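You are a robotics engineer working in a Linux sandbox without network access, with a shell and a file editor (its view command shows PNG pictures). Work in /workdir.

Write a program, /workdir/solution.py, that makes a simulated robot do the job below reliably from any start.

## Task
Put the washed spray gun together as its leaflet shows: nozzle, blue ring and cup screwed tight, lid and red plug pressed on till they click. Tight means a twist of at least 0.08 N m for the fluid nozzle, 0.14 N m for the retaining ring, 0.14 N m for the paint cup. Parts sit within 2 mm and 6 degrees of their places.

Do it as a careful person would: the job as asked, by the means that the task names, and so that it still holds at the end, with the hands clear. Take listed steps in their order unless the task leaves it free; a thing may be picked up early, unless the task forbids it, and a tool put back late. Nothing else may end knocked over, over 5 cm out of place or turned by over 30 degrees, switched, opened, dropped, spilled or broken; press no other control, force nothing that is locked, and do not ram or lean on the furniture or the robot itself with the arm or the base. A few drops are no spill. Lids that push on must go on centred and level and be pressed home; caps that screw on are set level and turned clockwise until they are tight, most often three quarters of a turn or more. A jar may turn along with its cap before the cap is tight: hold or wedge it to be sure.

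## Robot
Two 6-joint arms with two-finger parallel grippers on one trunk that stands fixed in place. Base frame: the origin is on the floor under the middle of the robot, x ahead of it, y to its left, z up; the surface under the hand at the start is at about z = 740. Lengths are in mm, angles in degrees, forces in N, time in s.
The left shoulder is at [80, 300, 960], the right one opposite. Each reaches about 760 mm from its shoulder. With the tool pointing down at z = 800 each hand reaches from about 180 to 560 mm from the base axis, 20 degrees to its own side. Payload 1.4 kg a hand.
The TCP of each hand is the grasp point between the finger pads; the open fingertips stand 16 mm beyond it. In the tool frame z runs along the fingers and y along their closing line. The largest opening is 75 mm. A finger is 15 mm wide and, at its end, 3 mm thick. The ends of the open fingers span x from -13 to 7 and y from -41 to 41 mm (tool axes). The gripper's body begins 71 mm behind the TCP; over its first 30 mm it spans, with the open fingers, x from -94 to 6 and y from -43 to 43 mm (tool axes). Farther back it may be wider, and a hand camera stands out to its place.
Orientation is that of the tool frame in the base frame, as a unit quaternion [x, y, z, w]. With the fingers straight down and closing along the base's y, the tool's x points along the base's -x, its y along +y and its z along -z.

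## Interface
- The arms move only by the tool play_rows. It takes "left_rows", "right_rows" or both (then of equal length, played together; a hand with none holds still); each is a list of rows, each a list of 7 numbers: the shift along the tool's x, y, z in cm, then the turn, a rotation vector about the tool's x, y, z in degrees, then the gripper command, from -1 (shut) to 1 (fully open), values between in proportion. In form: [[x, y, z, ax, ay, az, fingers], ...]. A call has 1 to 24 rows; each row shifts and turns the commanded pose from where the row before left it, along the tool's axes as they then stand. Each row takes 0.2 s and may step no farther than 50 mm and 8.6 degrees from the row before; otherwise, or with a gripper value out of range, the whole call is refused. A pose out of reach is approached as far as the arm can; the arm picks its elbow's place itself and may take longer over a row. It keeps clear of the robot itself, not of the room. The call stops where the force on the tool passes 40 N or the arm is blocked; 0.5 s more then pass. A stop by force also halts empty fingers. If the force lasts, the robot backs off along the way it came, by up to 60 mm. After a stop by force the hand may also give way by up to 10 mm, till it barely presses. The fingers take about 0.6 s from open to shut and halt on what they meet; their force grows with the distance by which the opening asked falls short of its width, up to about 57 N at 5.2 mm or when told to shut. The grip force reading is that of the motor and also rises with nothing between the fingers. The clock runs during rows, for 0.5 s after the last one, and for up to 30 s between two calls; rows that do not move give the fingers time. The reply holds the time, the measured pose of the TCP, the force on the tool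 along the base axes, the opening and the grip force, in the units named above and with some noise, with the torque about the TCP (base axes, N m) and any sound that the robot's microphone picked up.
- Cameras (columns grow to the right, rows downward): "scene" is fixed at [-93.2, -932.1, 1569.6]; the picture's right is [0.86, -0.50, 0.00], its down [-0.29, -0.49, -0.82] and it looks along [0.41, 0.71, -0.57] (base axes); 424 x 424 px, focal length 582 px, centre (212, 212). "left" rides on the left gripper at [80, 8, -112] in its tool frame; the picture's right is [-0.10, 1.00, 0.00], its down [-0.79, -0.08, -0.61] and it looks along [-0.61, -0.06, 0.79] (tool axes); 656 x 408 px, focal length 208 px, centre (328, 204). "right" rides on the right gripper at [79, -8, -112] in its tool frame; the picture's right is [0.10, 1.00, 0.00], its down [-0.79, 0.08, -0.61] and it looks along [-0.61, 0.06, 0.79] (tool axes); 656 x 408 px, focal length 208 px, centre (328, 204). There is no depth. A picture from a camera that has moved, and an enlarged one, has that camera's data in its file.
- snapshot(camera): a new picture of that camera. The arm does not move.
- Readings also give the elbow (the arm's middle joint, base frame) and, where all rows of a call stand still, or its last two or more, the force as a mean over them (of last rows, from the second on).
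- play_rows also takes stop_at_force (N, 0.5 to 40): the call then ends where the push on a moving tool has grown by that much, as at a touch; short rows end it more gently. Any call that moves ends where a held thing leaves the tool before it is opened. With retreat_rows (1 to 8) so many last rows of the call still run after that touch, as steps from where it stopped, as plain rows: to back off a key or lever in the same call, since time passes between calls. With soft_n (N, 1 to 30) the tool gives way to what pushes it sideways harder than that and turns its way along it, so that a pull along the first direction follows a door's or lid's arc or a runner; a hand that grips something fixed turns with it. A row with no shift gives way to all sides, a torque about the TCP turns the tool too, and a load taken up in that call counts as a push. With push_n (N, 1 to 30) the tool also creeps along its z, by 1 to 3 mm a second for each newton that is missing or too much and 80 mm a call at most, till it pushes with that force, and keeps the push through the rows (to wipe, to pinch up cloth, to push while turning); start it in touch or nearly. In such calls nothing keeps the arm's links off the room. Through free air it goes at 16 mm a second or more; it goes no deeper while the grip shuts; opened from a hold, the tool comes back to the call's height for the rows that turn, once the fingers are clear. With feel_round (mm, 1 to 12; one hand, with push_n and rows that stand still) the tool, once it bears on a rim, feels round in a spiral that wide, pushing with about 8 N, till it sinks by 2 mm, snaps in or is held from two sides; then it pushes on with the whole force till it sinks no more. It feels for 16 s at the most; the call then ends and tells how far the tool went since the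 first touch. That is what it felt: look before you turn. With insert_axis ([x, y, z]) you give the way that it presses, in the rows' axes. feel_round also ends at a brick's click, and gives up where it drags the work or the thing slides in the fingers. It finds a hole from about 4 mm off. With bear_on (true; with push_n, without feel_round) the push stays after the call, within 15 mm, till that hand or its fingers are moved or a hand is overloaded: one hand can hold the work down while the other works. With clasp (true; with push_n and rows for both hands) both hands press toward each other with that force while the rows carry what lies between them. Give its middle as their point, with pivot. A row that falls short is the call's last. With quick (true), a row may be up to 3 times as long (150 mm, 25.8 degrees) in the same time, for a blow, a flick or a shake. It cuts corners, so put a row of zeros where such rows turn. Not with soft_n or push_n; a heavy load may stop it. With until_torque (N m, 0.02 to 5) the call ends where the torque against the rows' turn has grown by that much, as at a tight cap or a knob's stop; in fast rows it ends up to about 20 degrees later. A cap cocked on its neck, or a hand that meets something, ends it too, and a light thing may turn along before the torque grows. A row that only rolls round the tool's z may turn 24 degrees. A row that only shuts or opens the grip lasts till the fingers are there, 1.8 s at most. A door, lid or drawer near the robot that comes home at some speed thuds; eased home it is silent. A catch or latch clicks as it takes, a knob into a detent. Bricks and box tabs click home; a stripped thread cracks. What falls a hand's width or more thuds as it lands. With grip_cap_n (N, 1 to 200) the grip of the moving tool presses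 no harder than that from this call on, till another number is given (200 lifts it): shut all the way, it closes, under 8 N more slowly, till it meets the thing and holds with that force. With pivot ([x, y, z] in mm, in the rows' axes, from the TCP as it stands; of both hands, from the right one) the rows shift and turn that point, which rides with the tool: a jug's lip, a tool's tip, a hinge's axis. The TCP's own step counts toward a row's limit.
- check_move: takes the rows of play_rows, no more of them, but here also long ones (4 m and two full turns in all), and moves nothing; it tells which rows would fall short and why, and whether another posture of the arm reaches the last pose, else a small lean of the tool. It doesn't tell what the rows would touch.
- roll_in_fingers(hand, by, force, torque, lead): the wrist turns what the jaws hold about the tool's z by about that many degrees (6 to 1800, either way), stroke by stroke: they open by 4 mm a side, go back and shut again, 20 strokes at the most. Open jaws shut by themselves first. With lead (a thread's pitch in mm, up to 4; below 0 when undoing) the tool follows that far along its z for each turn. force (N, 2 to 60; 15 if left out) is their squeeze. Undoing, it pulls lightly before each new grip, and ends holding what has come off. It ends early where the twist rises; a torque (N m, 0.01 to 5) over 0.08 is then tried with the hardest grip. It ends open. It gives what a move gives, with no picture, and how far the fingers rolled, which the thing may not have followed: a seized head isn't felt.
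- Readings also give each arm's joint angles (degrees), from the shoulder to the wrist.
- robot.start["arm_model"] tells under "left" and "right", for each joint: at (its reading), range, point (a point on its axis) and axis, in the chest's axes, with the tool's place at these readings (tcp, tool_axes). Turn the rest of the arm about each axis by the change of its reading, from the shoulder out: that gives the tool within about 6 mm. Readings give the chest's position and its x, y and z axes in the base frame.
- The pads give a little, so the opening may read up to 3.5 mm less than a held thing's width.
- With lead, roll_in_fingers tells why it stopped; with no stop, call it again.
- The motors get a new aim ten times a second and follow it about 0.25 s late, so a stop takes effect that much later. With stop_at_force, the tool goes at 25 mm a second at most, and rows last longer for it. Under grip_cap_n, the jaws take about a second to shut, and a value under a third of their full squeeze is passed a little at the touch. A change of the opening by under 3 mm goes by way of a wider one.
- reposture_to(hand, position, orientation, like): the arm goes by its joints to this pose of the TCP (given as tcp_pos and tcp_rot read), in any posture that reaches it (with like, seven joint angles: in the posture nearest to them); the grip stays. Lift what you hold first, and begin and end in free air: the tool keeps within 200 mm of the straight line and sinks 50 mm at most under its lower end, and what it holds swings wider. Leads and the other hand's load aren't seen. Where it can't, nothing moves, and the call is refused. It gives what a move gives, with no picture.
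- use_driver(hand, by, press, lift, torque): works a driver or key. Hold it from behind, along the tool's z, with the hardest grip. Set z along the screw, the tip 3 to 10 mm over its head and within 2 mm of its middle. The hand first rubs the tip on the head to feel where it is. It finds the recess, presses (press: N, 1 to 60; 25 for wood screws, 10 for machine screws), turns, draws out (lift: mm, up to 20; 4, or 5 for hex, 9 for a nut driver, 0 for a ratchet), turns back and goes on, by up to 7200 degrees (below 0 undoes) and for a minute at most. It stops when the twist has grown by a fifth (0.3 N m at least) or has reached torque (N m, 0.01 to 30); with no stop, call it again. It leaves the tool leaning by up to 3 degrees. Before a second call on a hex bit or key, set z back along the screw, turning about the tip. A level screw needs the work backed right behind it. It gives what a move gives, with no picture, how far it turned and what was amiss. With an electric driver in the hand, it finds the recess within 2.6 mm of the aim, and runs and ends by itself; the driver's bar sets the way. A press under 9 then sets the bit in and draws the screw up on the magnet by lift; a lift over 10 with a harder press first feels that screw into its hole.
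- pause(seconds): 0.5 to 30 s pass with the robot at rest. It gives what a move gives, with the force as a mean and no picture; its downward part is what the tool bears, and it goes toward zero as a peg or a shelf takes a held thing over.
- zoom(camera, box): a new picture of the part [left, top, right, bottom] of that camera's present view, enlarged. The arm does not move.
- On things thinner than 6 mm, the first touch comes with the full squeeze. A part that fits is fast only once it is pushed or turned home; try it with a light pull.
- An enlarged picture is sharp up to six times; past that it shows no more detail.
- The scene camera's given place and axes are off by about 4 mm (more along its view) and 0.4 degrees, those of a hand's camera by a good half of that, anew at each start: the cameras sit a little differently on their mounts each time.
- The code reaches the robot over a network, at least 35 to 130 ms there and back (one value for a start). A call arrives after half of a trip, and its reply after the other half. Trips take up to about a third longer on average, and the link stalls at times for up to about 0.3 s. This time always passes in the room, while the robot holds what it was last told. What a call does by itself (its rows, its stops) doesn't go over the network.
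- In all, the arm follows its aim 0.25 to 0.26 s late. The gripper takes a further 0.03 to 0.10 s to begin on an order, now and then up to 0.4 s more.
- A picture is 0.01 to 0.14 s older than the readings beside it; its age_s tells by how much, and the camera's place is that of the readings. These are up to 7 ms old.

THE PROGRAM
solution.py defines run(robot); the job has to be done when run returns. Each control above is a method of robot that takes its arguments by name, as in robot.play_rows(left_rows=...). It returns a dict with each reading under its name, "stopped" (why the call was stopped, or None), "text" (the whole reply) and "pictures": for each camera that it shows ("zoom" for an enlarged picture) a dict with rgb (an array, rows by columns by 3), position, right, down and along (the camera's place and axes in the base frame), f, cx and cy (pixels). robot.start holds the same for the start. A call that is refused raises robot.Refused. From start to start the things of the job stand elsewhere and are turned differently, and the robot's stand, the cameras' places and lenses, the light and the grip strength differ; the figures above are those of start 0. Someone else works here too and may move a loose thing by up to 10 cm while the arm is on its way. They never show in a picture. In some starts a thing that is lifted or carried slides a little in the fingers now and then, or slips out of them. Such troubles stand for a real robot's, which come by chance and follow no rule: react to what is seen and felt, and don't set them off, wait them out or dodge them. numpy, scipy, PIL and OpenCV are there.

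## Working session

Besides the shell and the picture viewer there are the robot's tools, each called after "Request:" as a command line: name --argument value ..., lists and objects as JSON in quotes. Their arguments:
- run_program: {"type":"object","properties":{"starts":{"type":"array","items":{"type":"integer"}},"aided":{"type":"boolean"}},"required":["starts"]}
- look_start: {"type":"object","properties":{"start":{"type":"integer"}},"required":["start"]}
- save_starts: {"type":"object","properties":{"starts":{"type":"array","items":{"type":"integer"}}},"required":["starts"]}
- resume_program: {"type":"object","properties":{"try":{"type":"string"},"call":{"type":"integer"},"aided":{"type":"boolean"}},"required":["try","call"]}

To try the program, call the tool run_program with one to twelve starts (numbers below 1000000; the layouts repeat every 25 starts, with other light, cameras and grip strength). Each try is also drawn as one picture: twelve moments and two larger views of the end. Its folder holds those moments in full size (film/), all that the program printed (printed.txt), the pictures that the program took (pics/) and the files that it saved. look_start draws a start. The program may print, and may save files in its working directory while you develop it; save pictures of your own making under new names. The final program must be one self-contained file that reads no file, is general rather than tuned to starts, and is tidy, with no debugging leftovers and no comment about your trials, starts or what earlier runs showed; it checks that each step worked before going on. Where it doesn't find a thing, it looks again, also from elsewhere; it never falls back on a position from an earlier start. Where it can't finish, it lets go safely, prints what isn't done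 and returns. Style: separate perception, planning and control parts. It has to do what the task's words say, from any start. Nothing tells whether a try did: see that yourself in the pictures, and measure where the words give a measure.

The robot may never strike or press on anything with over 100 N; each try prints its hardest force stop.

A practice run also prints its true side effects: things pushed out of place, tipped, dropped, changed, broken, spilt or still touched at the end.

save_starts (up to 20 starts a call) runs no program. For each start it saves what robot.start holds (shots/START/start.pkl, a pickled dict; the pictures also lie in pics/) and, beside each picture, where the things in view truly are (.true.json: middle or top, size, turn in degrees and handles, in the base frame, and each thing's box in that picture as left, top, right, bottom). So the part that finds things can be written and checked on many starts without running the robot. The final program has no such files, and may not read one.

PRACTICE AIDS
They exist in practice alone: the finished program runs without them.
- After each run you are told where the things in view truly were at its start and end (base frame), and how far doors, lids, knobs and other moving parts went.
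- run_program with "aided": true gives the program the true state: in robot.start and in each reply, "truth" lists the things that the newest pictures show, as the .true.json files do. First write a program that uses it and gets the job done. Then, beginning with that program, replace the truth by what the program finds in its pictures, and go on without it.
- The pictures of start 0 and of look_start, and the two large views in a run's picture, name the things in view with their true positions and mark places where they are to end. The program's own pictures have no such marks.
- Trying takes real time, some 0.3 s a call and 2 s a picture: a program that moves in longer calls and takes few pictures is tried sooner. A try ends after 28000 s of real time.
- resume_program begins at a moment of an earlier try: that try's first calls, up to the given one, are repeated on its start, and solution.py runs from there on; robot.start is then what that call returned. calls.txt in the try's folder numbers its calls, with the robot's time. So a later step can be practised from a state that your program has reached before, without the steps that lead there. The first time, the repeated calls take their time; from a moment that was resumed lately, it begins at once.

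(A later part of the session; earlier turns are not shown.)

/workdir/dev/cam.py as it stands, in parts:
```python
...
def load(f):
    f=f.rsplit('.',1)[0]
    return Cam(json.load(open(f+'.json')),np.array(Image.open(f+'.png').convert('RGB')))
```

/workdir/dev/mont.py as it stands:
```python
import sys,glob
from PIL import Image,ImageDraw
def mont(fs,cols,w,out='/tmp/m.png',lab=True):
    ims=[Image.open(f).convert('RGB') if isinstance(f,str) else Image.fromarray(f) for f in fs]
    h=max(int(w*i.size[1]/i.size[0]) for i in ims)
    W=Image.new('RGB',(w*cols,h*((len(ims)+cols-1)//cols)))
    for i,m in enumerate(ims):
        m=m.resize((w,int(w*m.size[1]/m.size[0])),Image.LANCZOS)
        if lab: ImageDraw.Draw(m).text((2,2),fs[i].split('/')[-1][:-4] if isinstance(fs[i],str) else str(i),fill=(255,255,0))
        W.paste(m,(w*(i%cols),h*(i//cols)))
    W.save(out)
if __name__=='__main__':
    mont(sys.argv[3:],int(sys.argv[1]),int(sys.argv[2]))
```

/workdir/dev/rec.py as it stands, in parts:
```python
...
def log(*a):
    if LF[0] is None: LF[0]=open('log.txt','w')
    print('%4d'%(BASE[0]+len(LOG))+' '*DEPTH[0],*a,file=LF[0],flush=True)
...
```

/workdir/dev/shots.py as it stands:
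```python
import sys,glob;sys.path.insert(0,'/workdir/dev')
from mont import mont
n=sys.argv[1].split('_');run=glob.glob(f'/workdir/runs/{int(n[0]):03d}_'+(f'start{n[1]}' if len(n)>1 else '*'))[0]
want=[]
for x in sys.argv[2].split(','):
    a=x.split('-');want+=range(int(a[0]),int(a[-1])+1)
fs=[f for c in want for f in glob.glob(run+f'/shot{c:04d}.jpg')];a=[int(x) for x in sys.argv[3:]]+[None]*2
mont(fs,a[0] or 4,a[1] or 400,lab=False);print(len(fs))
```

```bash
cd /workdir && cat build.sh dev/rec.py dev/xhard.py dev/off.py dev/calls.py | cut -c1-200
```

```text
cd /workdir
if [ "$1" = final ]; then cat src/*.py > solution.py; else cat src/*.py dev/rec.py ${1:-dev/x.py} > solution.py; fi
python3 -c "import ast;ast.parse(open('/workdir/solution.py').read())"

import os,pickle,glob,traceback,time,functools
from PIL import Image
np.set_printoptions(precision=2,suppress=True,linewidth=250)
LOG=[];VIEWS=[];BASE=[0];SHOTS=[];DEPTH=[0];CUR={};LF=[None]
def log(*a):
    if LF[0] is None: LF[0]=open('log.txt','w')
    print('%4d'%(BASE[0]+len(LOG))+' '*DEPTH[0],*a,file=LF[0],flush=True)
class Rec:
    def __init__(s,robot,start=None): s.r=robot; s.start=start or robot.start; s.Refused=robot.Refused; s.truth=robot.start.get('truth')
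    def __getattr__(s,n):
        f=getattr(s.r,n)
        def g(**k):
            o=f(**k)
            LOG.append((n,k,{a:b for a,b in o.items() if a!='pictures'}))
            if 'truth' in o: s.truth=o['truth']
            if 'left the tool' in o.get('text',''): log('EVENT slip',[tr(n) for n in PARTS if n not in CUR['J'].done][:1])
            for l in o.get('text','').split('\n'):
                if l and not l.startswith(('t:','left_','right_','chest','picture','zoom','taken')) and 'allow a turn' not in l and 'first touch' not in l and 'cx and cy' not in l and 'taken' not in l
            return o
        return g
_pic=Arm.picture
def _picture(s,box=None):
    v=_pic(s,box); v.call=BASE[0]+len(LOG); VIEWS.append(v)
    for o in VIEWS[:-45]: o.rgb=None
    return v
Arm.picture=_picture
def SHAPES(): return {**{n:p.shape for n,p in PARTS.items()},'head':HEAD,'inlet':INLET}
def sname(sh): return next((n for n,s in SHAPES().items() if s is sh),None)
def plain(o):
    if isinstance(o,Shape): return ('S',sname(o),o.profile)
    if type(o).__name__ in ('Pose','Body','Obstacle','Grasp','Palette','Bench','Stack'): return ('O',type(o).__name__,{k:plain(v) for k,v in vars(o).items()})
    if isinstance(o,dict): return {k:plain(v) for k,v in o.items()}
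    if isinstance(o,list): return [plain(v) for v in o]
    return o
def unplain(o):
    if isinstance(o,tuple) and o and isinstance(o[0],str):
        if o[0]=='S': return SHAPES()[o[1]] if o[1] else Shape(o[2],rims=())
        if o[0]=='O': c=globals()[o[1]];x=c.__new__(c);vars(x).update(unplain(o[2]));return x
    if isinstance(o,dict): return {k:unplain(v) for k,v in o.items()}
    if isinstance(o,list): return [unplain(v) for v in o]
    return o
def mark(J,tag):
    n=BASE[0]+len(LOG);log('== mark',tag,'call',n,'t',LOG and LOG[-1][2].get('t'),'cpu',round(time.process_time()))
    st={k:v for k,v in J.mover.arms[0].robot.start.items()}
    st['pictures']={k:{**v,'rgb':np.zeros_like(v['rgb'])} for k,v in st['pictures'].items()}
    import gzip
    if J.scout.first_look and not os.path.exists('first.npz'): np.savez_compressed('first.npz',**{k:np.uint8(np.clip(v,0,1)*255) for k,v in J.scout.first_look.shares.items()})
    pickle.dump(dict(n=n,start=st,anchors=J.scout.anchors,bench=plain(vars(J.bench)),job={k:plain(v) for k,v in vars(J).items() if k not in('bench','mover','scout','mishaps')},arms=[plain({**{k:v for 
def restore(robot,run,n):
    import gzip
    d=pickle.load(gzip.open(f'/workdir/runs/{run}/mark_{n}.pkl','rb'));BASE[0]=d['n']
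    J=Job(Rec(robot,d['start']));vars(J.bench).update(unplain(d['bench']));vars(J).update(unplain(d['job']));J.scout.anchors=d['anchors']
    if os.path.exists(f'/workdir/runs/{run}/first.npz'):
        z=np.load(f'/workdir/runs/{run}/first.npz');v=J.scout.first_look=Volume.__new__(Volume);v.shares={k:np.float32(z[k])/255 for k in z.files};np.savez_compressed('first.npz',**z)
    for a,v in zip(J.mover.arms,d['arms']):
        v=unplain(v);a.model.params=v.pop('params');a.model.stand=v.pop('stand');a.model.trim=v.pop('trim');vars(a).update(v)
    return J
def show(views,bodies,text=''):
    for v in views:
        im=v.rgb.copy()
        for b,col in zip(bodies,[(255,0,255),(0,255,255)]+[(255,255,0)]*9):
            _,px,_=seen_outline(v,b,1.2,[o for o in bodies if o is not b])
            for p in px: cv2.circle(im,tuple(np.round(p*16).astype(int).tolist()),12,col,-1,cv2.LINE_AA,4)
        im=np.ascontiguousarray(im[::-1,::-1]);cv2.putText(im,f'{v.call} {text}',(4,22),0,.7,(255,255,0),2)
        Image.fromarray(im).save(f'shot{v.call:04d}.jpg',quality=88)
def dump():
    vs=[dict(f=v.f,centre=v.centre,hand=v.hand,q=v.q,slack=v.slack,opening=v.opening,tool=(v.tool.p,v.tool.R),camera=(v.camera.p,v.camera.R),call=v.call,foreign=v.foreign and (v.foreign[0].p,v.foreign
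    pickle.dump(dict(log=LOG,views=vs,cases=CASES),open('log.pkl','wb'))
CASES=[]
TN={'gasket':'head gasket','baffle':'air baffle','nozzle':'fluid nozzle','air cap':'air cap','ring':'retaining ring','filter':'stick filter','cup':'paint cup','strainer':'paint strainer','lid':'cup li
def tr(name):
    t=[t for t in CUR['J'].mover.arms[0].robot.truth or [] if TN.get(name)==t['name']]
    return 'TRUE %d %d %d y%d t%d'%(*t[0]['centre'][:2],t[0]['foot_top_z'][0],t[0]['yaw'],t[0]['tilt']) if t else ''
def short(o):
    if isinstance(o,Fit): return f'Fit({short(o.body)} s{o.support:.2f} n{o.count})'
    if isinstance(o,Body): return f'{sname(o.shape)}{o.pose.p} y{o.yaw:.1f} t{angle_between(o.axis,UP):.1f}'
    if isinstance(o,Part): return o.name
    if isinstance(o,Arm): return o.hand
    if isinstance(o,Grasp): return f'Grasp({short(o.body)} take {tool_heading(o.pose):.0f} lean {np.degrees(np.arctan2(o.pose.R[:,2]@level_way(tool_heading(o.pose)),-o.pose.R[2,2])):.0f} open {o.openi
    if isinstance(o,Pose): return f'P{o.p}'
    if isinstance(o,(float,np.floating)): return f'{o:.2f}'
    if isinstance(o,(list,tuple)): return '['+' '.join(short(x) for x in o[:4])+']'
    if isinstance(o,(int,str,bool,np.bool_,np.ndarray,np.integer)) or o is None: return str(o)
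    return '_'
def trace(owner,name,after=None,enter=False):
    g=globals();f=g[name] if owner is None else getattr(owner,name,None)
    if f is None: return
    @functools.wraps(f)
    def w(*a,**k):
        if enter: log(name,*[short(x) for x in a[owner is not None:]]);DEPTH[0]+=1
        try: r=f(*a,**k)
        except Trouble as e: log('!!',name,e);raise
        finally: DEPTH[0]-=enter
        if after:
            t=after(r,*a,**k)
            if t is not None: log(name+':',t)
        return r
    if owner is None: g[name]=w
    else: setattr(owner,name,w)
def rel(part,body):
    b=CUR['J'].bench;return f'{body.pose.p-b.over_place(part,0)} tilt {body.axis[:2]/RAD}'+(f' line {b.out_of_line(body):.1f}' if part.lined_up else '')
def st(F):
    a=F.arm;return (rel(F.part,a.held) if a.load else '')+f' F{a.force} T{a.torque[2]} op{a.opening} '+tr(F.part.name)
def _spot(r,view,palette,part,guess,span,*a):
    show([view],[r.body if r else guess],part.name+(' %.2f'%r.support if r else ' NONE'))
    return f'{part.name} {view.hand} guess {guess.pose.p} -> '+(f'{r.body.pose.p-guess.pose.p} y{r.body.yaw:.0f} s{r.support:.2f} n{r.count} c{CUR.get("c",0):.2f} ' if r else f'NONE ({short(CUR.get("f
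trace(None,'spot_part',_spot)
trace(None,'colour_match',lambda r,*a:CUR.update(c=r))
trace(None,'refine',lambda r,*a,**k:CUR.update(prev=CUR.get('fit'),fit=r))
trace(None,'spot_place',lambda r,views,*a:(show(views,[r.body]),short(r))[1])
trace(None,'anchor',lambda r,view,place,span,*a:f'{view.hand} {r} span {span:.1f} s{CUR["prev"].support:.2f} n{CUR["prev"].count} far {CUR["fit"].support:.2f}'+' FAR'*(CUR["fit"].support>CUR["prev"].s
def _relate(r,views,trials,spans,others,heading=0.0):
    n=sname(r.body.shape);show(views,[r.body,others[-1]],n+' %.2f'%r.support)
    CASES.append(dict(calls=[v.call for v in views],trials=plain(trials),spans=spans,others=plain(others),out=plain(r.body),truth=tr(n)))
    return f'{n} {rel(PARTS[n],r.body)} moved {r.body.pose.p-trials[0].pose.p} s{r.support:.2f} n{r.count} {tr(n)}'
trace(None,'relate',_relate)
trace(None,'between_fingers',lambda r,tool,body:f'{r} y{tool.into(body.middle)[1]:.1f} roll{body.axis@tool.R[:,1]/RAD:.1f}')
for n in ('survey','find_gun','find_parts','all_in_place'): trace(Scout,n,enter=True)
trace(Scout,'calibrate',lambda r,s,v:f'{len(v)} views table {s.bench.table:.1f} boards {len(s.bench.boards)}')
trace(Scout,'find_parts',lambda r,s,v:'clutter '+' '.join(str(np.r_[o.pose.p[:2],2*np.array(o.half)].astype(int)) for o in s.bench.clutter))
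trace(Scout,'aim_camera',lambda r,s,arm,point,*a:f'{arm.hand} {r} heading {bearing(point-arm.wide_view().camera.p):.0f} dist {np.linalg.norm(point-arm.wide_view().camera.p):.0f}')
for n in ('way_to_gun','way_to_move','way_to_shove'): trace(Fitter,n,lambda r,F,*a:short(r))
trace(None,'spot_fallen',lambda r,views,pal,part,place,*a:(show(views,[r.body] if r else [],part.name+' fallen'),f'{part.name} {place} {short(r)} '+(f'h{bearing(r.body.axis):.0f} ' if r else '')+tr(pa
trace(Arm,'feel_in',lambda r,a,*x:f'F{a.force}')
for n in ('shove','take_off','lay_down','grip_fitted','pick','bring','set_on','line_up','lower','press_home','start_thread','let_go','strokes','is_seated'): trace(Fitter,n,lambda r,F,*a,**k:short(r)+'
trace(Fitter,'stroke',lambda r,F,pose,body,angle,gently:f'asked {angle:.0f} turned {r[0]:.0f} {r[1]} end F{LOG[-2][2][F.arm.hand+"_force"]} T{LOG[-2][2][F.arm.hand+"_wrist_torque"][2]} op{LOG[-2][2][F
trace(Arm,'take',lambda r,a,part,body:f'op{a.opening} F{a.force}')
trace(Arm,'settle',lambda r,a,*x,**k:None if np.linalg.norm(r)<1.7 else f'miss {r} F{a.force}')
trace(Job,'recover',enter=True);trace(Job,'make_way',enter=True);trace(Fitter,'abandon',enter=True)
trace(Scout,'guesses',lambda r,s,*a:' '.join(f'{n}:'+','.join('%d/%d'%tuple(p[:2]) for p in g) for n,g in r.items()) if s.first_look else None)
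trace(Planner,'best_turning',lambda r,*a:short(r))
_mount=Job.mount
def mount(J,F,*a):
    name=F.part.name
    if not F.holds and name not in J.bench.fitted: mark(J,name)
    log('MOUNT',name,*a);DEPTH[0]=1
    try: return _mount(J,F,*a)
    except Trouble as e: log('!! TROUBLE',name,e);raise
    finally: DEPTH[0]=0
Job.mount=mount
_try=Job.try_to
def try_to(J,what,step,*a):
    def s(*a):
        try: step(*a)
        except Trouble: raise
        except Exception: log('!! Error in',what,traceback.format_exc());raise
    return _try(J,what,s,*a)
Job.try_to=try_to
_init=Job.__init__
def _jinit(J,robot): _init(J,robot);CUR['J']=J
Job.__init__=_jinit
_run=run
def run(robot):
    try:
        if RESUME:
            import gzip
            def far(r):
                d=pickle.load(gzip.open('/workdir/runs/%s/mark_%d.pkl'%r,'rb'))
                return sum(np.abs(a['q']-np.array(robot.start[a['hand']+'_joint angles'])[Chain.USED]).max() for a in d['arms'])
            r=min(RESUME,key=far);log('RESUME',r,far(r));restore(robot,*r).carry_out()
        else: _run(Rec(robot))
    except Exception: t=traceback.format_exc();log(t);print(t[-90:])
    log('END cpu',round(time.process_time()),CUR['J'].done);print('done',len(CUR['J'].done));dump()
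RESUME=None
H={}
def plan(J):
    rng=H['rng']=np.random.default_rng(int(abs(J.bench.places['head'].pose.p[0]*1000))+7);g=J.bench.gun
    kind=rng.random()
    if kind<0.25:
        H['todo']={str(n):g.out([rng.choice([-50,128]),rng.uniform(-12,12),0]) if rng.random()<0.6 else g.out([rng.uniform(0,90),rng.choice([-65,65]),0]) for n in rng.choice(['baffle','nozzle','air ca
    else:
        H['todo']={str(n):g.out([rng.uniform(-110,-70),rng.uniform(-15,15),0]) for n in rng.choice(['filter','strainer','lid','plug','plug'],2,replace=False)};skip='head'
        if kind>0.55: H['todo']['cup']=np.array([rng.uniform(680,715),g.p[1]+rng.uniform(-90,-40),0])
    J.done+=[n for n in PARTS if PARTS[n].place==skip];Job.line_up_cap=(lambda *a:None) if skip=='head' or 'air cap' not in H['todo'] and 'ring' not in H['todo'] else Job.line_up_cap;H['phase']={};log
_fetch=Job.fetch
def fetch(J,F,attempt):
    global shoves
    name,rng,b=F.part.name,H['rng'],J.bench
    if name not in H['todo'] or H['phase'].get(name,0)>1: return _fetch(J,F,attempt)
    target=H['todo'][name];H['phase'][name]=H['phase'].get(name,0)+1
    if H['phase'][name]==1:
        _fetch(J,F,attempt);arm=F.arm;P=J.mover.planner(arm);best=None
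        for _ in range(500):
            pose=arm.tool.turned(UP*rng.uniform(-50,50),arm.held.middle)
            tilt=level_way(tool_heading(pose)+(0 if name=='cup' else rng.uniform(0,360)))*(rng.choice([-40,40]) if name=='cup' else rng.uniform(0,45))
            pose=pose.turned(tilt,arm.held.middle);body=Body(arm.held.shape,pose@arm.load.pose)
            at=target+rng.uniform(30,110)*level_way(rng.uniform(0,360)) if name!='cup' else target+[rng.uniform(-130,-90),rng.uniform(-20,20),0]
            pose=pose.shifted([*(at-body.middle)[:2],b.table+12-body.lowest]);q=P.angles(pose);d=np.linalg.norm((at-target)[:2])
            if q is not None and (not best or d<best[0]) and min(P.clearances(q,arm.opening+12,arm.load))>6 and P.path(q): best=d,q
        if not best: log('EVENT no spot');H['phase'][name]=9;return
        J.mover.travel(arm,best[1]);at=arm.held.middle;arm.grip=2*(arm.opening+12)/75-1;arm.load=None;arm.play([],rest=5,grip_cap_n=200);log('EVENT dropped',name,at)
        b.loose[name]=Body(F.part.shape,upright([*at[:2],b.table]));J.mover.back_off(arm,50);J.mover.rest(arm);F.origin=None
        if not J.scout.find_again(name): b.loose.pop(name);J.scout.survey(1)
        H['phase'][name]=2
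    for _ in range(2):
        if name not in b.loose: break
        way=(target-b.loose[name].middle)*[1,1,0];far=np.linalg.norm(way)
        if far<15: break
        old=shoves;shoves=lambda *a:[turn(UP*t)@way*k*min(1,90/far) for k in (1,.75,.5) for t in (0,15,-15)]
        try: m=F.way_to_shove(b.loose[name])
        finally: shoves=old
        if not m: break
        log('EVENT harness shove',name,b.loose[name].middle,m[2]);F.shove(*m)
        if not J.scout.find_again(name): b.loose.pop(name);J.scout.survey(2)
        log('EVENT now',name,short(b.loose.get(name)),name in b.loose and b.loose[name].middle)
    F.tried=[];mark(J,'hard '+name)
    return _fetch(J,F,attempt)
Job.fetch=fetch
_keep=Job.keep_trying
def keep(J,verb,step,fitter,attempts): return _keep(J,verb,step,fitter,min(attempts,5))
Job.keep_trying=keep
_fit=Job.fit
def fit(J,name):
    if not H: plan(J);return True
    if _fit(J,name):
        if name==[n for n in PARTS if n in H['todo']][-1]: J.done+=J.to_do;Job.line_up_cap=lambda *a:None
        return True
    log('EVENT GAVE UP',name);J.done+=J.to_do;Job.line_up_cap=lambda *a:None
    return True
Job.fit=fit
import sys;sys.path.insert(0,'/workdir/dev')
from lib import *
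import lib,gzip
_src=open('/workdir/dev/rec.py').read()
exec(_src[_src.index('def SHAPES'):_src.index('def mark(')].replace('globals()[o[1]]','vars(lib)[o[1]]'))
def markjob(run,n=None):
    fs=sorted(glob.glob(rundir(run)+'/mark_*.pkl'),key=lambda f:int(f.split('_')[-1][:-4]))
    d=pickle.load(gzip.open(fs[1] if n is None else rundir(run)+f'/mark_{n}.pkl','rb'))
    class R: start=d['start'];Refused=Exception
    J=Job(R);vars(J.bench).update(unplain(d['bench']));J.scout.anchors=d['anchors'];J.done=d['job']['done']
    for a,v in zip(J.mover.arms,d['arms']):
        v=unplain(v);a.model.params=v.pop('params');a.model.stand=v.pop('stand');a.model.trim=v.pop('trim');vars(a).update(v)
    return J
def getviews(run,keep):
    D,V=loadrun(run,False);out=[]
    for v,d in zip(V,D['views']):
        if keep(v):
            v.rgb=np.array(Image.open(v.file).convert('RGB'));v.foreign=d['foreign'] and (Pose(*d['foreign'][:2]),d['foreign'][2]);out.append(v)
    return out
import sys;sys.path.insert(0,'/workdir/dev')
from lib import *
run=rundir(sys.argv[1]);D=pickle.load(open(run+'/log.pkl','rb'));a,b=int(sys.argv[2]),int(sys.argv[3]);base=int(sys.argv[4]) if len(sys.argv)>4 else 0
for i in range(a-base,b-base+1):
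    n,k,r=D['log'][i-1]
    h='left' if 'left_rows' in k else 'right' if 'right_rows' in k else None
    if not h: print(i+base,n);continue
    print(i+base,h,len(k[h+'_rows']),{x:y for x,y in k.items() if 'rows' not in x},r[h+'_tcp_pos'],r[h+'_joint angles'],r[h+'_force'],r[h+'_wrist_torque'],r[h+'_opening'],[l for l in r['text'].split('
```

```bash
cd /workdir && awk '$1>=555' runs/057_start300/log.txt | grep -v "anchor\|aim_camera\|between_fingers" | cut -c1-200 | head -70; python3 dev/calls.py 57_300 592 602 | cut -c1-260
```

```text
 556   spot_part: plug right guess [344.87 -21.08 740.53] -> [ 0.35 -0.76 -0.33] y27 s0.86 n238 c0.91 
 560   spot_part: plug right guess [345.22 -21.84 740.21] -> [0.17 1.03 1.03] y28 s0.76 n234 c0.91 
 563   take: op12.6 F[ 2.3  1.6 -0.3]
 565  pick: None [-124.04  124.07  -67.54] tilt [ 25.85 -51.12] F[ 1.1  1.7 -1. ] T0.0 op12.6 
 565  bring
 570   relate: plug [ -3.88   1.88 108.25] tilt [1.26 0.87] moved [-0.23  0.14 -0.23] s0.75 n261 
 573  bring: None [ 0.11  0.65 94.3 ] tilt [-0.07  0.15] F[ 0.1  1.1 -4.4] T0.01 op12.6 
 573  set_on
 573   line_up 91.40
 576    relate: plug [-1.74  0.83 88.9 ] tilt [1.22 0.32] moved [ 0.03 -0.75 -0.25] s0.69 n104 
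 580    relate: plug [-1.01 -0.59 90.17] tilt [2.02 0.43] moved [-0.07  0.01  0.22] s0.75 n97 
 589    relate: plug [-0.8  -1.07 89.36] tilt [-0.59 -0.23] moved [-0.28  0.03 -0.39] s0.85 n102 
 589   line_up: None [-0.8  -1.07 89.36] tilt [-0.59 -0.23] F[-2.6 -0.7  1.8] T0.02 op12.6 
 593   lower: None [ 1.08  0.14 83.9 ] tilt [-0.52 -0.15] F[-0.8 -0.4  2.6] T-0.03 op12.6 
 595   relate: plug [-0.82 -0.59 79.34] tilt [0.24 0.5 ] moved [-0.91 -0.22 -4.02] s0.83 n35 
 595  set_on: None [-0.82 -0.59 79.34] tilt [0.24 0.5 ] F[-0.8 -0.4  2.6] T-0.03 op12.6 
 595  press_home
 601   !! press_home a pose is out of reach
 601  !! TROUBLE plug a pose is out of reach
 601 recover _ True
 601  !! recover a pose is out of reach
 601 abandon
 601  !! abandon a pose is out of reach
 601 MOUNT plug 2
 601  bring
 604   relate: plug [  0.05   1.02 114.62] tilt [-2.7  -3.26] moved [1.03 0.88 4.53] s0.77 n257 
 605  bring: None [ 0.77 -0.33 95.45] tilt [-0.18 -0.27] F[1.6 0.3 0.4] T0.02 op12.6 
 605  set_on
 605   line_up 91.40
 612    relate: plug [-2.08  0.11 90.34] tilt [3.5  2.05] moved [-0.18 -0.49 -0.23] s0.87 n105 
 617    relate: plug [-1.78 -0.51 89.57] tilt [-0.68  0.26] moved [-0.25  0.15 -0.19] s0.82 n96 
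 624    relate: plug [-0.48 -0.8  89.91] tilt [0.56 0.31] moved [ 0.2  -0.2   0.25] s0.84 n93 
 624   line_up: None [-0.48 -0.8  89.91] tilt [0.56 0.31] F[0.7 0.1 0.6] T0.02 op12.6 
 627   !! lower a pose is out of reach
 627   !! set_on a pose is out of reach
 627  !! TROUBLE plug a pose is out of reach
 627 recover _ False
 629 MOUNT plug 3
 629  bring
 633   relate: plug [ -0.94   1.43 109.44] tilt [-3.12 -1.79] moved [0.32 0.56 0.22] s0.75 n250 
 634  bring: None [ 0.03  0.13 93.81] tilt [ 0.1  -0.01] F[-3.  -0.2  1.2] T0.01 op12.6 
 634  set_on
 634   line_up 91.40
 638    relate: plug [-1.27 -0.43 89.47] tilt [2.23 1.19] moved [-0.   -0.42 -0.02] s0.81 n95 
 642    relate: plug [-2.1   1.3  90.35] tilt [0.05 0.02] moved [0.19 0.22 0.17] s0.83 n90 
 646    relate: plug [-1.37 -1.02 90.55] tilt [0.23 0.46] moved [-0.23 -0.29 -0.17] s0.82 n94 
 646   line_up: None [-1.37 -1.02 90.55] tilt [0.23 0.46] F[ 1.2  1.2 -2.8] T0.0 op12.6 
 650   lower: None [ 1.23  0.1  84.02] tilt [-0.7  -0.04] F[-0.9 -2.1  2.5] T0.02 op12.6 
 652   relate: plug [ 0.12 -0.74 84.8 ] tilt [-0.44 -0.28] moved [ 0.2  -0.15  0.85] s0.50 n13 
 652  set_on: None [ 0.12 -0.74 84.8 ] tilt [-0.44 -0.28] F[-0.9 -2.1  2.5] T0.02 op12.6 
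 652  press_home
 653   !! press_home a pose is out of reach
 653  !! TROUBLE plug a pose is out of reach
 653 recover _ True
 655  lay_down Grasp(plug[344.87 -21.08 740.53] y27.3 t90.7 take -63 lean -1 open 26.0 lift [-0.   -0.   36.93] put 21 span [-29.  71.])
 669  lay_down: None  F[ 2.1  1.1 -2.3] T0.01 op26.3 
 671  is_seated
 674   relate: lid [ 0.07  0.02 66.7 ] tilt [0.27 0.16] moved [0.07 0.02 0.3 ] s0.78 n991 
 674  is_seated: True  F[-0.5  0.3  0.9] T0.07 op26.3 
 674 == mark plug call 674 t None cpu 366
 674 MOUNT plug 4
 674  survey 4
 724   find_parts _
 726    spot_part: baffle left guess [362.31 193.67 734.68] -> [-0.81 -0.56 -0.15] y-0 s0.88 n386 c0.79 
 728    spot_part: nozzle left guess [644.07 166.39 734.17] -> [ 0.56 -0.13  0.15] y14 s0.81 n380 c0.77 
 730    spot_part: ring left guess [547.65 161.06 733.69] -> [-0.44 -0.89  1.  ] y-0 s0.67 n496 c0.86 
 732    spot_part: gasket left guess [449.66 140.32 749.72] -> [-0.46 -1.5   0.83] y-0 s0.83 n383 c0.85 
 734    spot_part: air cap left guess [604.05  89.72 733.36] -> [-1.1   0.57 -0.08] y78 s0.84 n402 c0.81 
 734    guesses: plug:348/-31,667/376,658/292,348/-31,713/386,697/358,715/307
 737    spot_part: plug right guess [348.26 -31.02 739.48] -> [ -8.08 -10.34  -0.43] y0 s0.46 n146 c0.78 
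592 right 3 {'stop_at_force': 15} [466.5, -147.9, 965.3] [19.8, 12.9, 0.0, 154.5, -81.6, 88.6, 1.5] [0.8, 0.9, 0.7] [-0.02, 0.02, 0.0] 12.6 []
593 right 3 {'stop_at_force': 15} [466.5, -147.5, 964.8] [19.9, 13.2, 0.0, 154.4, -82.0, 88.7, 1.5] [-0.8, -0.4, 2.6] [-0.02, 0.05, -0.03] 12.6 []
594 zoom
595 zoom
596 right 2 {'grip_cap_n': 45.0} [466.3, -147.0, 965.1] [20.1, 13.4, 0.0, 154.5, -82.5, 89.0, 1.6] [1.4, 0.1, -1.3] [0.0, -0.02, 0.02] 12.6 []
597 right 3 {} [466.0, -147.0, 964.6] [20.0, 14.3, 0.0, 154.8, -84.4, 88.8, 1.6] [0.6, -0.1, 3.8] [-0.02, 0.06, 0.02] 12.6 []
598 right 3 {} [465.8, -146.6, 964.2] [20.2, 14.7, 0.0, 154.9, -85.1, 89.0, 1.6] [3.3, -1.0, -1.8] [0.02, -0.02, 0.04] 12.6 []
599 right 3 {} [466.7, -148.3, 963.9] [19.7, 15.4, 0.0, 154.9, -86.2, 88.5, 1.6] [1.8, 0.8, 0.6] [-0.06, 0.02, -0.02] 12.6 []
600 right 3 {} [466.1, -147.1, 963.3] [19.9, 15.8, 0.0, 154.9, -86.8, 88.6, 1.6] [0.0, -0.3, 4.0] [-0.04, 0.03, 0.03] 12.6 []
601 right 3 {} [466.1, -146.8, 963.0] [20.0, 16.5, 0.0, 155.0, -88.1, 88.7, 1.6] [-0.9, -1.2, 5.0] [-0.03, 0.07, 0.02] 12.6 []
602 right 5 {} [466.6, -147.6, 997.1] [19.9, 5.1, 0.0, 152.9, -73.5, 88.9, 1.9] [0.6, 0.0, -2.7] [-0.01, -0.1, -0.01] 12.6 []
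```

```bash
cd /workdir && awk '$1>=270 && $1<=360' runs/057_start304/log.txt | grep -v "anchor\|aim_camera\|between_fingers\|head pan" | cut -c1-220 | head -70; python3 dev/calls.py 57_304 348 356 | cut -c1-300; tail -30 runs/057_start303/log.txt | grep -v "anchor\|aim_camera\|between_fingers\|head pan"| cut -c1-200
```

```text
 275   spot_part: strainer right guess [ 458.67 -133.33  734.5 ] -> [ 0.16 -0.27  0.12] y-0 s0.84 n313 c0.80 
 276   take: op49.3 F[-0.2 -1.   0.1]
 278  pick: None [-25.99   8.48 -82.27] tilt [ 0.13 -0.01] F[ 2.   0.  -2.1] T0.07 op49.3 
 278  lay_down Grasp(strainer[350.   -30.   734.41] y40.3 t0.0 take 43 lean 58 open 62.0 lift [ 0.   0.  29.5] put 0 span [])
 279   EVENT slip ['']
 279      >> stopped in row 9 (right hand): the held thing left the tool
 279   !! lay_down the part slipped out of the fingers
 279  !! TROUBLE strainer the part slipped out of the fingers
 279 recover _ False
 282 == mark strainer call 282 t 567.2 cpu 116
 282 MOUNT strainer 1
 282  survey 1
 334   find_parts _
 336    spot_part: baffle left guess [340.41 183.06 735.4 ] -> [-0.6  -0.25 -0.17] y-0 s0.91 n387 c0.78 
 338    spot_part: nozzle left guess [590.22 182.52 735.02] -> [-0.27 -0.24  0.31] y16 s0.79 n377 c0.74 
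 340    spot_part: gasket left guess [446.98 141.8  751.18] -> [-0.1   0.51 -0.03] y-0 s0.83 n382 c0.85 
 341    spot_part: ring left guess [513.39 113.25 735.03] -> [ 0.43  0.95 -0.3 ] y-0 s0.74 n467 c0.92 
 343    spot_part: air cap left guess [597.53 106.   733.86] -> [-0.29  0.44  0.39] y117 s0.76 n426 c0.77 
 346    spot_part: plug right guess [ 612.77 -224.62  740.53] -> [0.03 0.3  0.05] y0 s0.82 n221 c0.89 
 348    spot_part: lid right guess [ 377.05 -253.27  734.08] -> [ 0.44 -0.64 -0.06] y-0 s0.90 n538 c0.90 
 348    guesses: strainer:430/-122,467/-129,400/-151,429/-124,230/409,458/-144,512/-127
 350    spot_part: strainer right guess [ 430.62 -122.05  734.41] -> [ 1.91 -3.29 -0.51] y0 s0.79 n472 c0.87 
 350   find_parts: clutter [ 513 -445  570   72   30] [243 423  16  19   9] [447 142  49  49   8] [486 370  31  61  18] [582 450 246  57  30] [492 300  28  55  18] [ 534 -271  133   79   22] [597 372  28  61  18] [602 30
 350  way_to_gun: [right Grasp(strainer[ 432.54 -125.34  733.9 ] y0.0 t0.0 take 25 lean 55 open 62.0 lift [ 0.   0.  32.5] put 21 span [-49.  91.])]
 350  pick right Grasp(strainer[ 432.54 -125.34  733.9 ] y0.0 t0.0 take 25 lean 55 open 62.0 lift [ 0.   0.  32.5] put 21 span [-49.  91.])
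 352      >> stops so far: 1, the hardest at 56 N
 352      >> stopped in row 14 (right hand): the force on the tool passed its limit at 56 N (the readings are from after the stop); the commanded pose is now the measured on
 352   !! pick a move was stopped
 352  !! TROUBLE strainer a move was stopped
 352 recover _ True
 353     >> stops so far: 1, the hardest at 56 N
 354     >> stops so far: 1, the hardest at 56 N
 355     >> stops so far: 1, the hardest at 56 N
 355 == mark strainer call 355 t 697.9 cpu 132
 355 MOUNT strainer 2
 355  survey 2
 356      >> stops so far: 1, the hardest at 56 N
 357      >> stops so far: 1, the hardest at 56 N
 359      >> stops so far: 1, the hardest at 56 N
348 zoom
349 right 4 {} [369.8, -142.0, 900.1] [26.6, 3.1, 0.0, 122.0, 25.7, 89.8, 2.5] [-3.8, -1.1, -1.9] [0.01, -0.07, 0.02] 75.0 []
350 zoom
351 right 2 {'grip_cap_n': 200} [370.0, -141.8, 900.1] [26.6, 3.1, 0.0, 122.1, 25.6, 89.8, 2.5] [0.7, -0.6, 1.0] [-0.03, 0.02, 0.01] 61.9 []
352 right 14 {} [427.7, -120.4, 806.8] [25.8, 23.0, 0.0, 145.0, -44.6, 89.4, -0.1] [-3.5, 0.3, 0.3] [-0.1, -0.8, -0.21] 65.5 []
353 right 2 {'grip_cap_n': 200} [426.5, -120.0, 806.9] [25.9, 22.8, 0.0, 145.2, -44.5, 89.3, -0.1] [-0.6, 0.3, -0.6] [0.01, 0.05, 0.03] 74.5 []
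354 right 9 {'stop_at_force': 20} [394.1, -120.4, 823.2] [28.9, 14.3, 0.0, 151.2, -41.6, 92.0, 2.4] [0.9, -0.3, 1.2] [-0.01, 0.0, 0.04] 74.5 []
355 right 11 {} [307.8, -339.6, 1004.7] [-10.3, -22.0, 0.0, 118.7, 54.0, 87.4, -3.0] [-1.3, 0.6, -3.2] [0.0, -0.07, -0.05] 74.5 []
356 left 2 {'grip_cap_n': 200} [308.9, 339.4, 1009.2] [-10.3, -23.6, 0.0, 119.3, 52.9, 87.0, -4.2] [1.4, 0.4, 0.6] [-0.02, 0.02, 0.05] 74.8 []
 505   relate: plug [ -1.8    0.34 107.74] tilt [-1.4   1.07] moved [ 0.59  0.38 -0.77] s0.65 n280 
 506  bring: None [-0.49  0.04 93.46] tilt [-0.1  -0.01] F[-3.5 -1.1 -1.2] T0.01 op13.0 
 506  set_on
 506   line_up 91.40
 509    relate: plug [-1.63  0.14 91.08] tilt [-0.4  -0.35] moved [-0.13 -0.09 -0.01] s0.77 n275 
 512    relate: plug [-0.36 -0.1  90.35] tilt [-0.17 -0.12] moved [-0.08 -0.02 -0.02] s0.79 n274 
 512   line_up: None [-0.36 -0.1  90.35] tilt [-0.17 -0.12] F[-3.7 -0.8 -0.1] T0.03 op13.0 
 516   lower: None [ 1.02  0.82 83.7 ] tilt [-0.78 -0.29] F[-2.6 -0.9  3.1] T0.04 op13.0 
 518   relate: plug [ 0.47 -0.05 83.34] tilt [-0.87  1.17] moved [-0.13 -0.27 -0.45] s0.75 n119 
 518  set_on: None [ 0.47 -0.05 83.34] tilt [-0.87  1.17] F[-2.6 -0.9  3.1] T0.04 op13.0 
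 518  press_home
 520      >> heard: pop
 532  press_home: None [ 9.7   3.59 84.23] tilt [-5.87 -0.74] F[-14.2  -6.7  10.9] T0.05 op12.3 
 534     >> heard: snap
 534  let_go: None  F[ 0.2  0.8 -3.3] T-0.03 op26.4 
 534  is_seated
 536   relate: plug [-0.03 -0.08 83.19] tilt [-2.17 -0.42] moved [-0.03 -0.08  0.79] s0.71 n393 
 536  is_seated: True  F[ 0.2  0.8 -3.3] T-0.03 op26.4 
 538 END cpu 333 ['gasket', 'baffle', 'nozzle', 'air cap', 'ring', 'filter', 'cup', 'strainer', 'lid', 'plug']
```

```bash
cd /workdir && python3 dev/calls.py 57_303 512 536 | cut -c1-300; awk '$1>=440 && $1<=505' runs/057_start303/log.txt | grep -v "anchor\|aim_camera\|between_fingers\|head pan" | cut -c1-200 | tail -30; grep -l "heard: pop" runs/*/log.txt; ls runs/057_start303 | head -20
```

```text
512 zoom
513 right 3 {'stop_at_force': 15} [463.8, -147.6, 982.4] [20.2, -4.7, 0.0, 141.1, -31.3, 87.9, -3.0] [1.5, 0.2, 2.0] [-0.07, 0.06, 0.03] 13.0 []
514 right 3 {'stop_at_force': 15} [464.5, -148.0, 979.8] [20.1, -4.1, 0.0, 141.4, -32.4, 87.9, -3.0] [0.0, -0.5, 1.5] [-0.04, 0.08, 0.04] 13.0 []
515 right 3 {'stop_at_force': 15} [465.0, -148.1, 978.5] [20.0, -3.8, 0.0, 141.7, -33.2, 87.9, -3.0] [-0.1, 0.0, 2.6] [-0.02, 0.06, 0.01] 13.0 []
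516 right 3 {'stop_at_force': 15} [465.3, -147.6, 978.1] [20.1, -3.5, 0.0, 142.1, -34.3, 87.9, -3.0] [-2.6, -0.9, 3.1] [-0.03, 0.06, 0.04] 13.0 []
517 zoom
518 zoom
519 right 2 {'grip_cap_n': 45.0} [465.2, -148.7, 977.1] [19.9, -3.6, 0.0, 142.1, -34.2, 87.8, -3.0] [-1.3, -0.6, 3.8] [-0.05, 0.06, -0.04] 12.5 []
520 right 3 {} [465.7, -148.2, 976.6] [20.0, -3.1, 0.0, 142.9, -36.4, 87.8, -2.9] [-1.3, -1.0, 2.9] [-0.07, 0.12, -0.01] 12.5 []
521 right 3 {} [465.1, -147.1, 976.1] [20.1, -2.9, 0.0, 143.3, -37.2, 87.9, -3.0] [-4.7, -2.4, 6.3] [-0.13, 0.21, -0.03] 12.5 []
522 right 3 {} [466.7, -148.7, 975.5] [19.8, -2.6, 0.0, 143.4, -37.9, 87.5, -2.9] [-13.9, -4.0, 9.3] [-0.18, 0.22, 0.0] 12.5 []
523 right 3 {} [465.7, -147.1, 975.2] [20.0, -2.4, 0.0, 144.0, -39.2, 87.6, -2.9] [-12.5, -5.2, 9.5] [-0.16, 0.24, 0.02] 12.5 []
524 right 3 {} [466.1, -147.2, 975.0] [20.0, -2.3, 0.0, 143.9, -39.3, 87.6, -2.9] [-16.7, -6.2, 10.4] [-0.15, 0.27, -0.01] 12.5 []
525 right 3 {} [466.0, -146.9, 974.8] [20.1, -2.2, 0.0, 144.2, -40.1, 87.6, -2.9] [-16.8, -6.8, 12.7] [-0.17, 0.31, 0.0] 12.5 []
526 right 3 {} [466.4, -146.8, 974.2] [20.0, -1.9, 0.0, 144.5, -41.1, 87.6, -2.9] [-21.0, -8.6, 14.0] [-0.14, 0.27, 0.01] 12.5 []
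527 right 3 {} [467.1, -146.9, 972.2] [20.0, -1.3, 0.0, 144.7, -41.9, 87.6, -2.9] [-22.4, -9.5, 14.2] [-0.11, 0.29, 0.02] 12.5 []
528 right 3 {} [467.4, -147.0, 971.6] [20.0, -1.0, 0.0, 145.1, -43.3, 87.6, -2.9] [-22.4, -8.5, 14.1] [-0.09, 0.27, -0.01] 12.5 []
529 right 3 {} [468.1, -146.9, 970.4] [19.9, -0.6, 0.0, 145.2, -43.7, 87.6, -2.9] [-26.1, -8.7, 16.0] [-0.1, 0.24, 0.04] 12.5 []
530 right 3 {} [468.5, -146.4, 970.5] [20.0, -0.3, 0.0, 145.3, -44.4, 87.6, -2.9] [-26.5, -9.7, 16.3] [-0.1, 0.24, -0.02] 12.5 []
531 right 3 {} [469.7, -145.8, 971.0] [20.0, 0.3, 0.0, 145.6, -46.2, 87.6, -2.9] [-23.7, -8.9, 15.0] [-0.11, 0.22, 0.0] 12.3 []
532 right 1 {} [471.4, -145.2, 977.1] [20.0, -0.1, 0.0, 145.2, -46.2, 87.6, -2.9] [-14.2, -6.7, 10.9] [-0.1, 0.28, 0.05] 12.3 []
533 right 2 {'grip_cap_n': 200} [470.2, -145.9, 970.4] [20.0, 0.2, 0.0, 145.2, -45.1, 87.8, -2.8] [-1.3, 0.1, 3.2] [0.0, -0.08, 0.04] 26.4 []
534 right 6 {} [471.2, -147.3, 1006.7] [19.8, -5.6, 0.0, 140.9, -35.6, 87.7, -2.9] [0.2, 0.8, -3.3] [0.03, -0.1, -0.03] 26.4 []
535 zoom
536 zoom
 459  lay_down: None  F[ 0.9 -0.2 -1.3] T0.02 op26.2 
 461  spot_part: plug right guess [352.3  -30.78 740.42] -> NONE (Fit(plug[344.02 -40.18 740.48] y-0.0 t1.2 s0.39 n154) c0.94) 
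 461  spot_part: plug right guess [352.3  -30.78 734.42] -> NONE (Fit(plug[348.67 -35.69 734.76] y0.0 t0.0 s0.33 n231) c0.94) 
 463  spot_part: plug right guess [352.3  -30.78 740.42] -> [-10.02  -1.67  -0.31] y-0 s0.43 n145 c0.85 
 463  spot_part: plug right guess [352.3  -30.78 734.42] -> NONE (Fit(plug[347.09 -32.25 735.47] y-0.0 t0.0 s0.34 n232) c0.85) 
 463  spot_fallen: plug [352.3  -30.78 734.42] Fit(plug[348.13 -20.85 742.02] y29.4 t90.3 s0.78 n238.0) h-61 
 463  way_to_gun: None
 463  way_to_gun: None
 463  way_to_gun: [right Grasp(plug[348.89 -38.98 741.35] y173.1 t90.3 take 83 lean -15 open 26.0 lift [ 0.   -0.   34.22] put 21 span [-49.  91.])]
 463  way_to_move: [right Grasp(plug[348.13 -20.85 742.02] y29.4 t90.3 take -61 lean 20 open 26.0 lift [-0.   -0.   37.77] put 0 span []) Grasp(plug[348.89 -38.98 741.35] y173.1 t90.3 take 83 lean 20 
 463  pick right Grasp(plug[348.13 -20.85 742.02] y29.4 t90.3 take -61 lean 20 open 26.0 lift [-0.   -0.   37.77] put 0 span [])
 466   spot_part: plug right guess [348.13 -20.85 742.02] -> [-1.    0.21  1.33] y29 s0.90 n218 c0.88 
 470   spot_part: plug right guess [347.14 -20.64 743.36] -> [-0.63  1.73  0.27] y29 s0.76 n214 c0.88 
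 472   take: op12.8 F[-0.1 -1.  -0.1]
 474  pick: None [-118.98  126.4   -64.72] tilt [ 28.   -49.99] F[ 0.4 -0.2 -1.9] T0.0 op12.8 
 474  lay_down Grasp(plug[348.89 -38.98 741.35] y173.1 t90.3 take 83 lean 20 open 26.0 lift [-0.   -0.   37.77] put 0 span [])
 486  lay_down: None  F[ 2.8  3.  -2.5] T-0.05 op25.7 
 487  spot_part: plug right guess [350.55 -29.55 740.42] -> [-1.07 -3.46 -0.93] y-0 s0.58 n153 c0.79 
 487  spot_part: plug right guess [350.55 -29.55 734.42] -> [-0.82  1.97  0.02] y-0 s0.51 n229 c0.81 
 489  spot_part: plug right guess [350.55 -29.55 740.42] -> NONE (Fit(plug[339.96 -28.2  740.47] y0.0 t2.6 s0.38 n212) c0.81) 
 489  spot_part: plug right guess [350.55 -29.55 734.42] -> NONE (Fit(plug[344.88 -25.22 734.52] y0.0 t0.0 s0.34 n232) c0.81) 
 489  spot_fallen: plug [350.55 -29.55 734.42] Fit(plug[348.55 -35.66 742.87] y-7.2 t90.5 s0.88 n228.5) h83 
 489  way_to_gun: [right Grasp(plug[348.55 -35.66 742.87] y-7.2 t90.5 take 83 lean -15 open 26.0 lift [ 0.   -0.   34.22] put 21 span [-49.  91.])]
 489  pick right Grasp(plug[348.55 -35.66 742.87] y-7.2 t90.5 take 83 lean -15 open 26.0 lift [ 0.   -0.   34.22] put 21 span [-49.  91.])
 492   spot_part: plug right guess [348.55 -35.66 742.87] -> [-1.96 -1.   -0.61] y-7 s0.83 n242 c0.92 
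 496   spot_part: plug right guess [346.58 -36.66 742.27] -> [ 1.83 -0.08  1.04] y-7 s0.78 n241 c0.92 
 498   take: op13.0 F[-1.  -2.7  0.3]
 500  pick: None [-115.44  108.4   -69.25] tilt [ 6.66 56.91] F[-0.1  0.9 -2. ] T-0.01 op13.0 
 500  bring
 505   relate: plug [ -1.8    0.34 107.74] tilt [-1.4   1.07] moved [ 0.59  0.38 -0.77] s0.65 n280 
runs/035_start8/log.txt
runs/054_start128/log.txt
runs/057_start303/log.txt
calls.txt
film
film.png
first.npz
log.pkl
log.txt
mark_121.pkl
mark_230.pkl
mark_268.pkl
mark_308.pkl
mark_343.pkl
mark_365.pkl
mark_79.pkl
pics
printed.txt
shot0055.jpg
shot0056.jpg
shot0057.jpg
shot0058.jpg
shot0061.jpg
```

```bash
cd /workdir && python3 dev/shots.py 57_303 516-536 3 500; python3 - <<'E'
import pickle
D=pickle.load(open('/workdir/runs/057_start303/log.pkl','rb'))
for i in (519,520,521,533,534):
    n,k,r=D['log'][i-1]; print(i,r.get('heard'),r['text'][-300:].replace('\n',' | '))
E
```

```text
4
519 None 2.5 | right_gripper_force: 39.5 | right_joint angles: [19.9, -3.6, 0.0, 142.1, -34.2, 87.8, -3.0] | right_elbow: [63.0, -298.8, 1223.0] | right joints allow a turn about the tool's z of: [120.0, -110.0] | chest position: [-0.1, 0.2, 960.1] | chest axes: [[1.0, 0.0, 0.0001], [0.0, 1.0, 0.0], [-0.0001, 0.0, 1.0]]
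520 pop ripper_force: 39.9 | right_joint angles: [20.0, -3.1, 0.0, 142.9, -36.4, 87.8, -2.9] | right_elbow: [65.1, -297.9, 1223.9] | right joints allow a turn about the tool's z of: [120.0, -110.0] | chest position: [-0.1, 0.2, 960.1] | chest axes: [[1.0, 0.0, 0.0001], [0.0, 1.0, 0.0], [-0.0001, 0.0, 1.0]] | heard: pop
521 None 2.5 | right_gripper_force: 39.6 | right_joint angles: [20.1, -2.9, 0.0, 143.3, -37.2, 87.9, -3.0] | right_elbow: [66.0, -297.9, 1224.1] | right joints allow a turn about the tool's z of: [120.0, -110.0] | chest position: [-0.2, 0.2, 960.1] | chest axes: [[1.0, 0.0, 0.0002], [0.0, 1.0, 0.0], [-0.0002, 0.0, 1.0]]
533 None : 26.4 | right_gripper_force: 0.0 | right_joint angles: [20.0, 0.2, 0.0, 145.2, -45.1, 87.8, -2.8] | right_elbow: [80.0, -293.2, 1223.9] | right joints allow a turn about the tool's z of: [120.0, -110.0] | chest position: [0.2, 0.1, 960.3] | chest axes: [[1.0, 0.0, 0.0001], [0.0, 1.0, 0.0], [-0.0001, 0.0, 1.0]]
534 snap  | right_gripper_force: 0.0 | right_joint angles: [19.8, -5.6, 0.0, 140.9, -35.6, 87.7, -2.9] | right_elbow: [54.9, -302.2, 1222.9] | right joints allow a turn about the tool's z of: [120.0, -110.0] | chest position: [0.2, 0.1, 960.3] | chest axes: [[1.0, 0.0, 0.0], [0.0, 1.0, 0.0], [0.0, 0.0, 1.0]] | heard: snap
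```

```bash
cd /workdir && grep -n -B8 -A10 "heard: pop" runs/054_start128/log.txt | grep -v "anchor\|aim_camera\|between_fingers\|head pan" | cut -c1-180; grep -n -B4 -A6 "heard: pop" runs/035_start8/log.txt | grep -v "anchor\|aim_camera\|between_fingers\|head pan" | cut -c1-180; grep -n "heard\|press_home" runs/057_start303/log.txt | cut -c1-150
```

```text
526- 757   line_up: None [ 0.4  -1.1  90.24] tilt [-0.65 -0.41] F[-1.9 -0.8 -1.6] T0.03 op12.8 
527- 761      >> heard: snap
528- 761   lower: None [ 0.92  0.69 82.12] tilt [-0.3  -0.07] F[-4.1 -1.9  0.5] T0.02 op12.8 
530- 763   relate: plug [ 0.59  0.47 81.75] tilt [0.14 0.13] moved [-0.06 -0.04  0.01] s0.73 n120 
532- 763  set_on: None [ 0.59  0.47 81.75] tilt [0.14 0.13] F[-4.1 -1.9  0.5] T0.02 op12.8 
533- 763  press_home
534: 764      >> heard: pop
535- 765      >> heard: snap
536- 765  press_home: None [ 0.45  1.22 81.61] tilt [0.09 0.34] F[0.8 0.  7. ] T0.07 op12.3 
537- 767  let_go: None  F[-1.7 -0.2 -1.3] T-0.03 op26.4 
538- 767  is_seated
541- 769   relate: plug [ 0.72  0.55 81.83] tilt [-0.32  0.15] moved [ 0.72  0.55 -0.57] s0.64 n342 
542- 769  is_seated: True  F[-1.7 -0.2 -1.3] T-0.03 op26.4 
543- 769 is_seated
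521- 927   relate: plug [-0.74 -0.12 83.15] tilt [0.47 0.05] moved [ 0.    0.14 -0.05] s0.57 n200 TRUE 475 -145 951 y-83 t1
522- 927  set_on: None [-0.74 -0.12 83.15] tilt [0.47 0.05] F[-0.6  0.2 -3.6] T-0.04 op12.5 TRUE 475 -145 951 y-83 t1
523- 927  press_home
524: 928      >> heard: pop
525- 928  press_home: None [ 0.53  0.43 84.33] tilt [0.67 0.12] F[-2.3 -1.3 -1.5] T0.01 op12.3 TRUE 475 -145 952 y-84 t1
526- 930  let_go: None  F[-4.1 -1.3 -2.4] T-0.02 op26.4 TRUE 475 -145 952 y-84 t0
527- 930  is_seated
530- 932   relate: plug [ 0.64 -0.18 83.59] tilt [-2.73  1.7 ] moved [ 0.64 -0.18  1.19] s0.57 n441 TRUE 475 -145 952 y-84 t0
200: 302  press_home
201: 304      >> heard: snap
202: 304  press_home: None [ 1.    0.09 66.49] tilt [-1.01  0.07] F[ 0.9  1.3 10.9] T-0.03 op55.9 
352: 518  press_home
353: 520      >> heard: pop
354: 532  press_home: None [ 9.7   3.59 84.23] tilt [-5.87 -0.74] F[-14.2  -6.7  10.9] T0.05 op12.3 
355: 534     >> heard: snap
```

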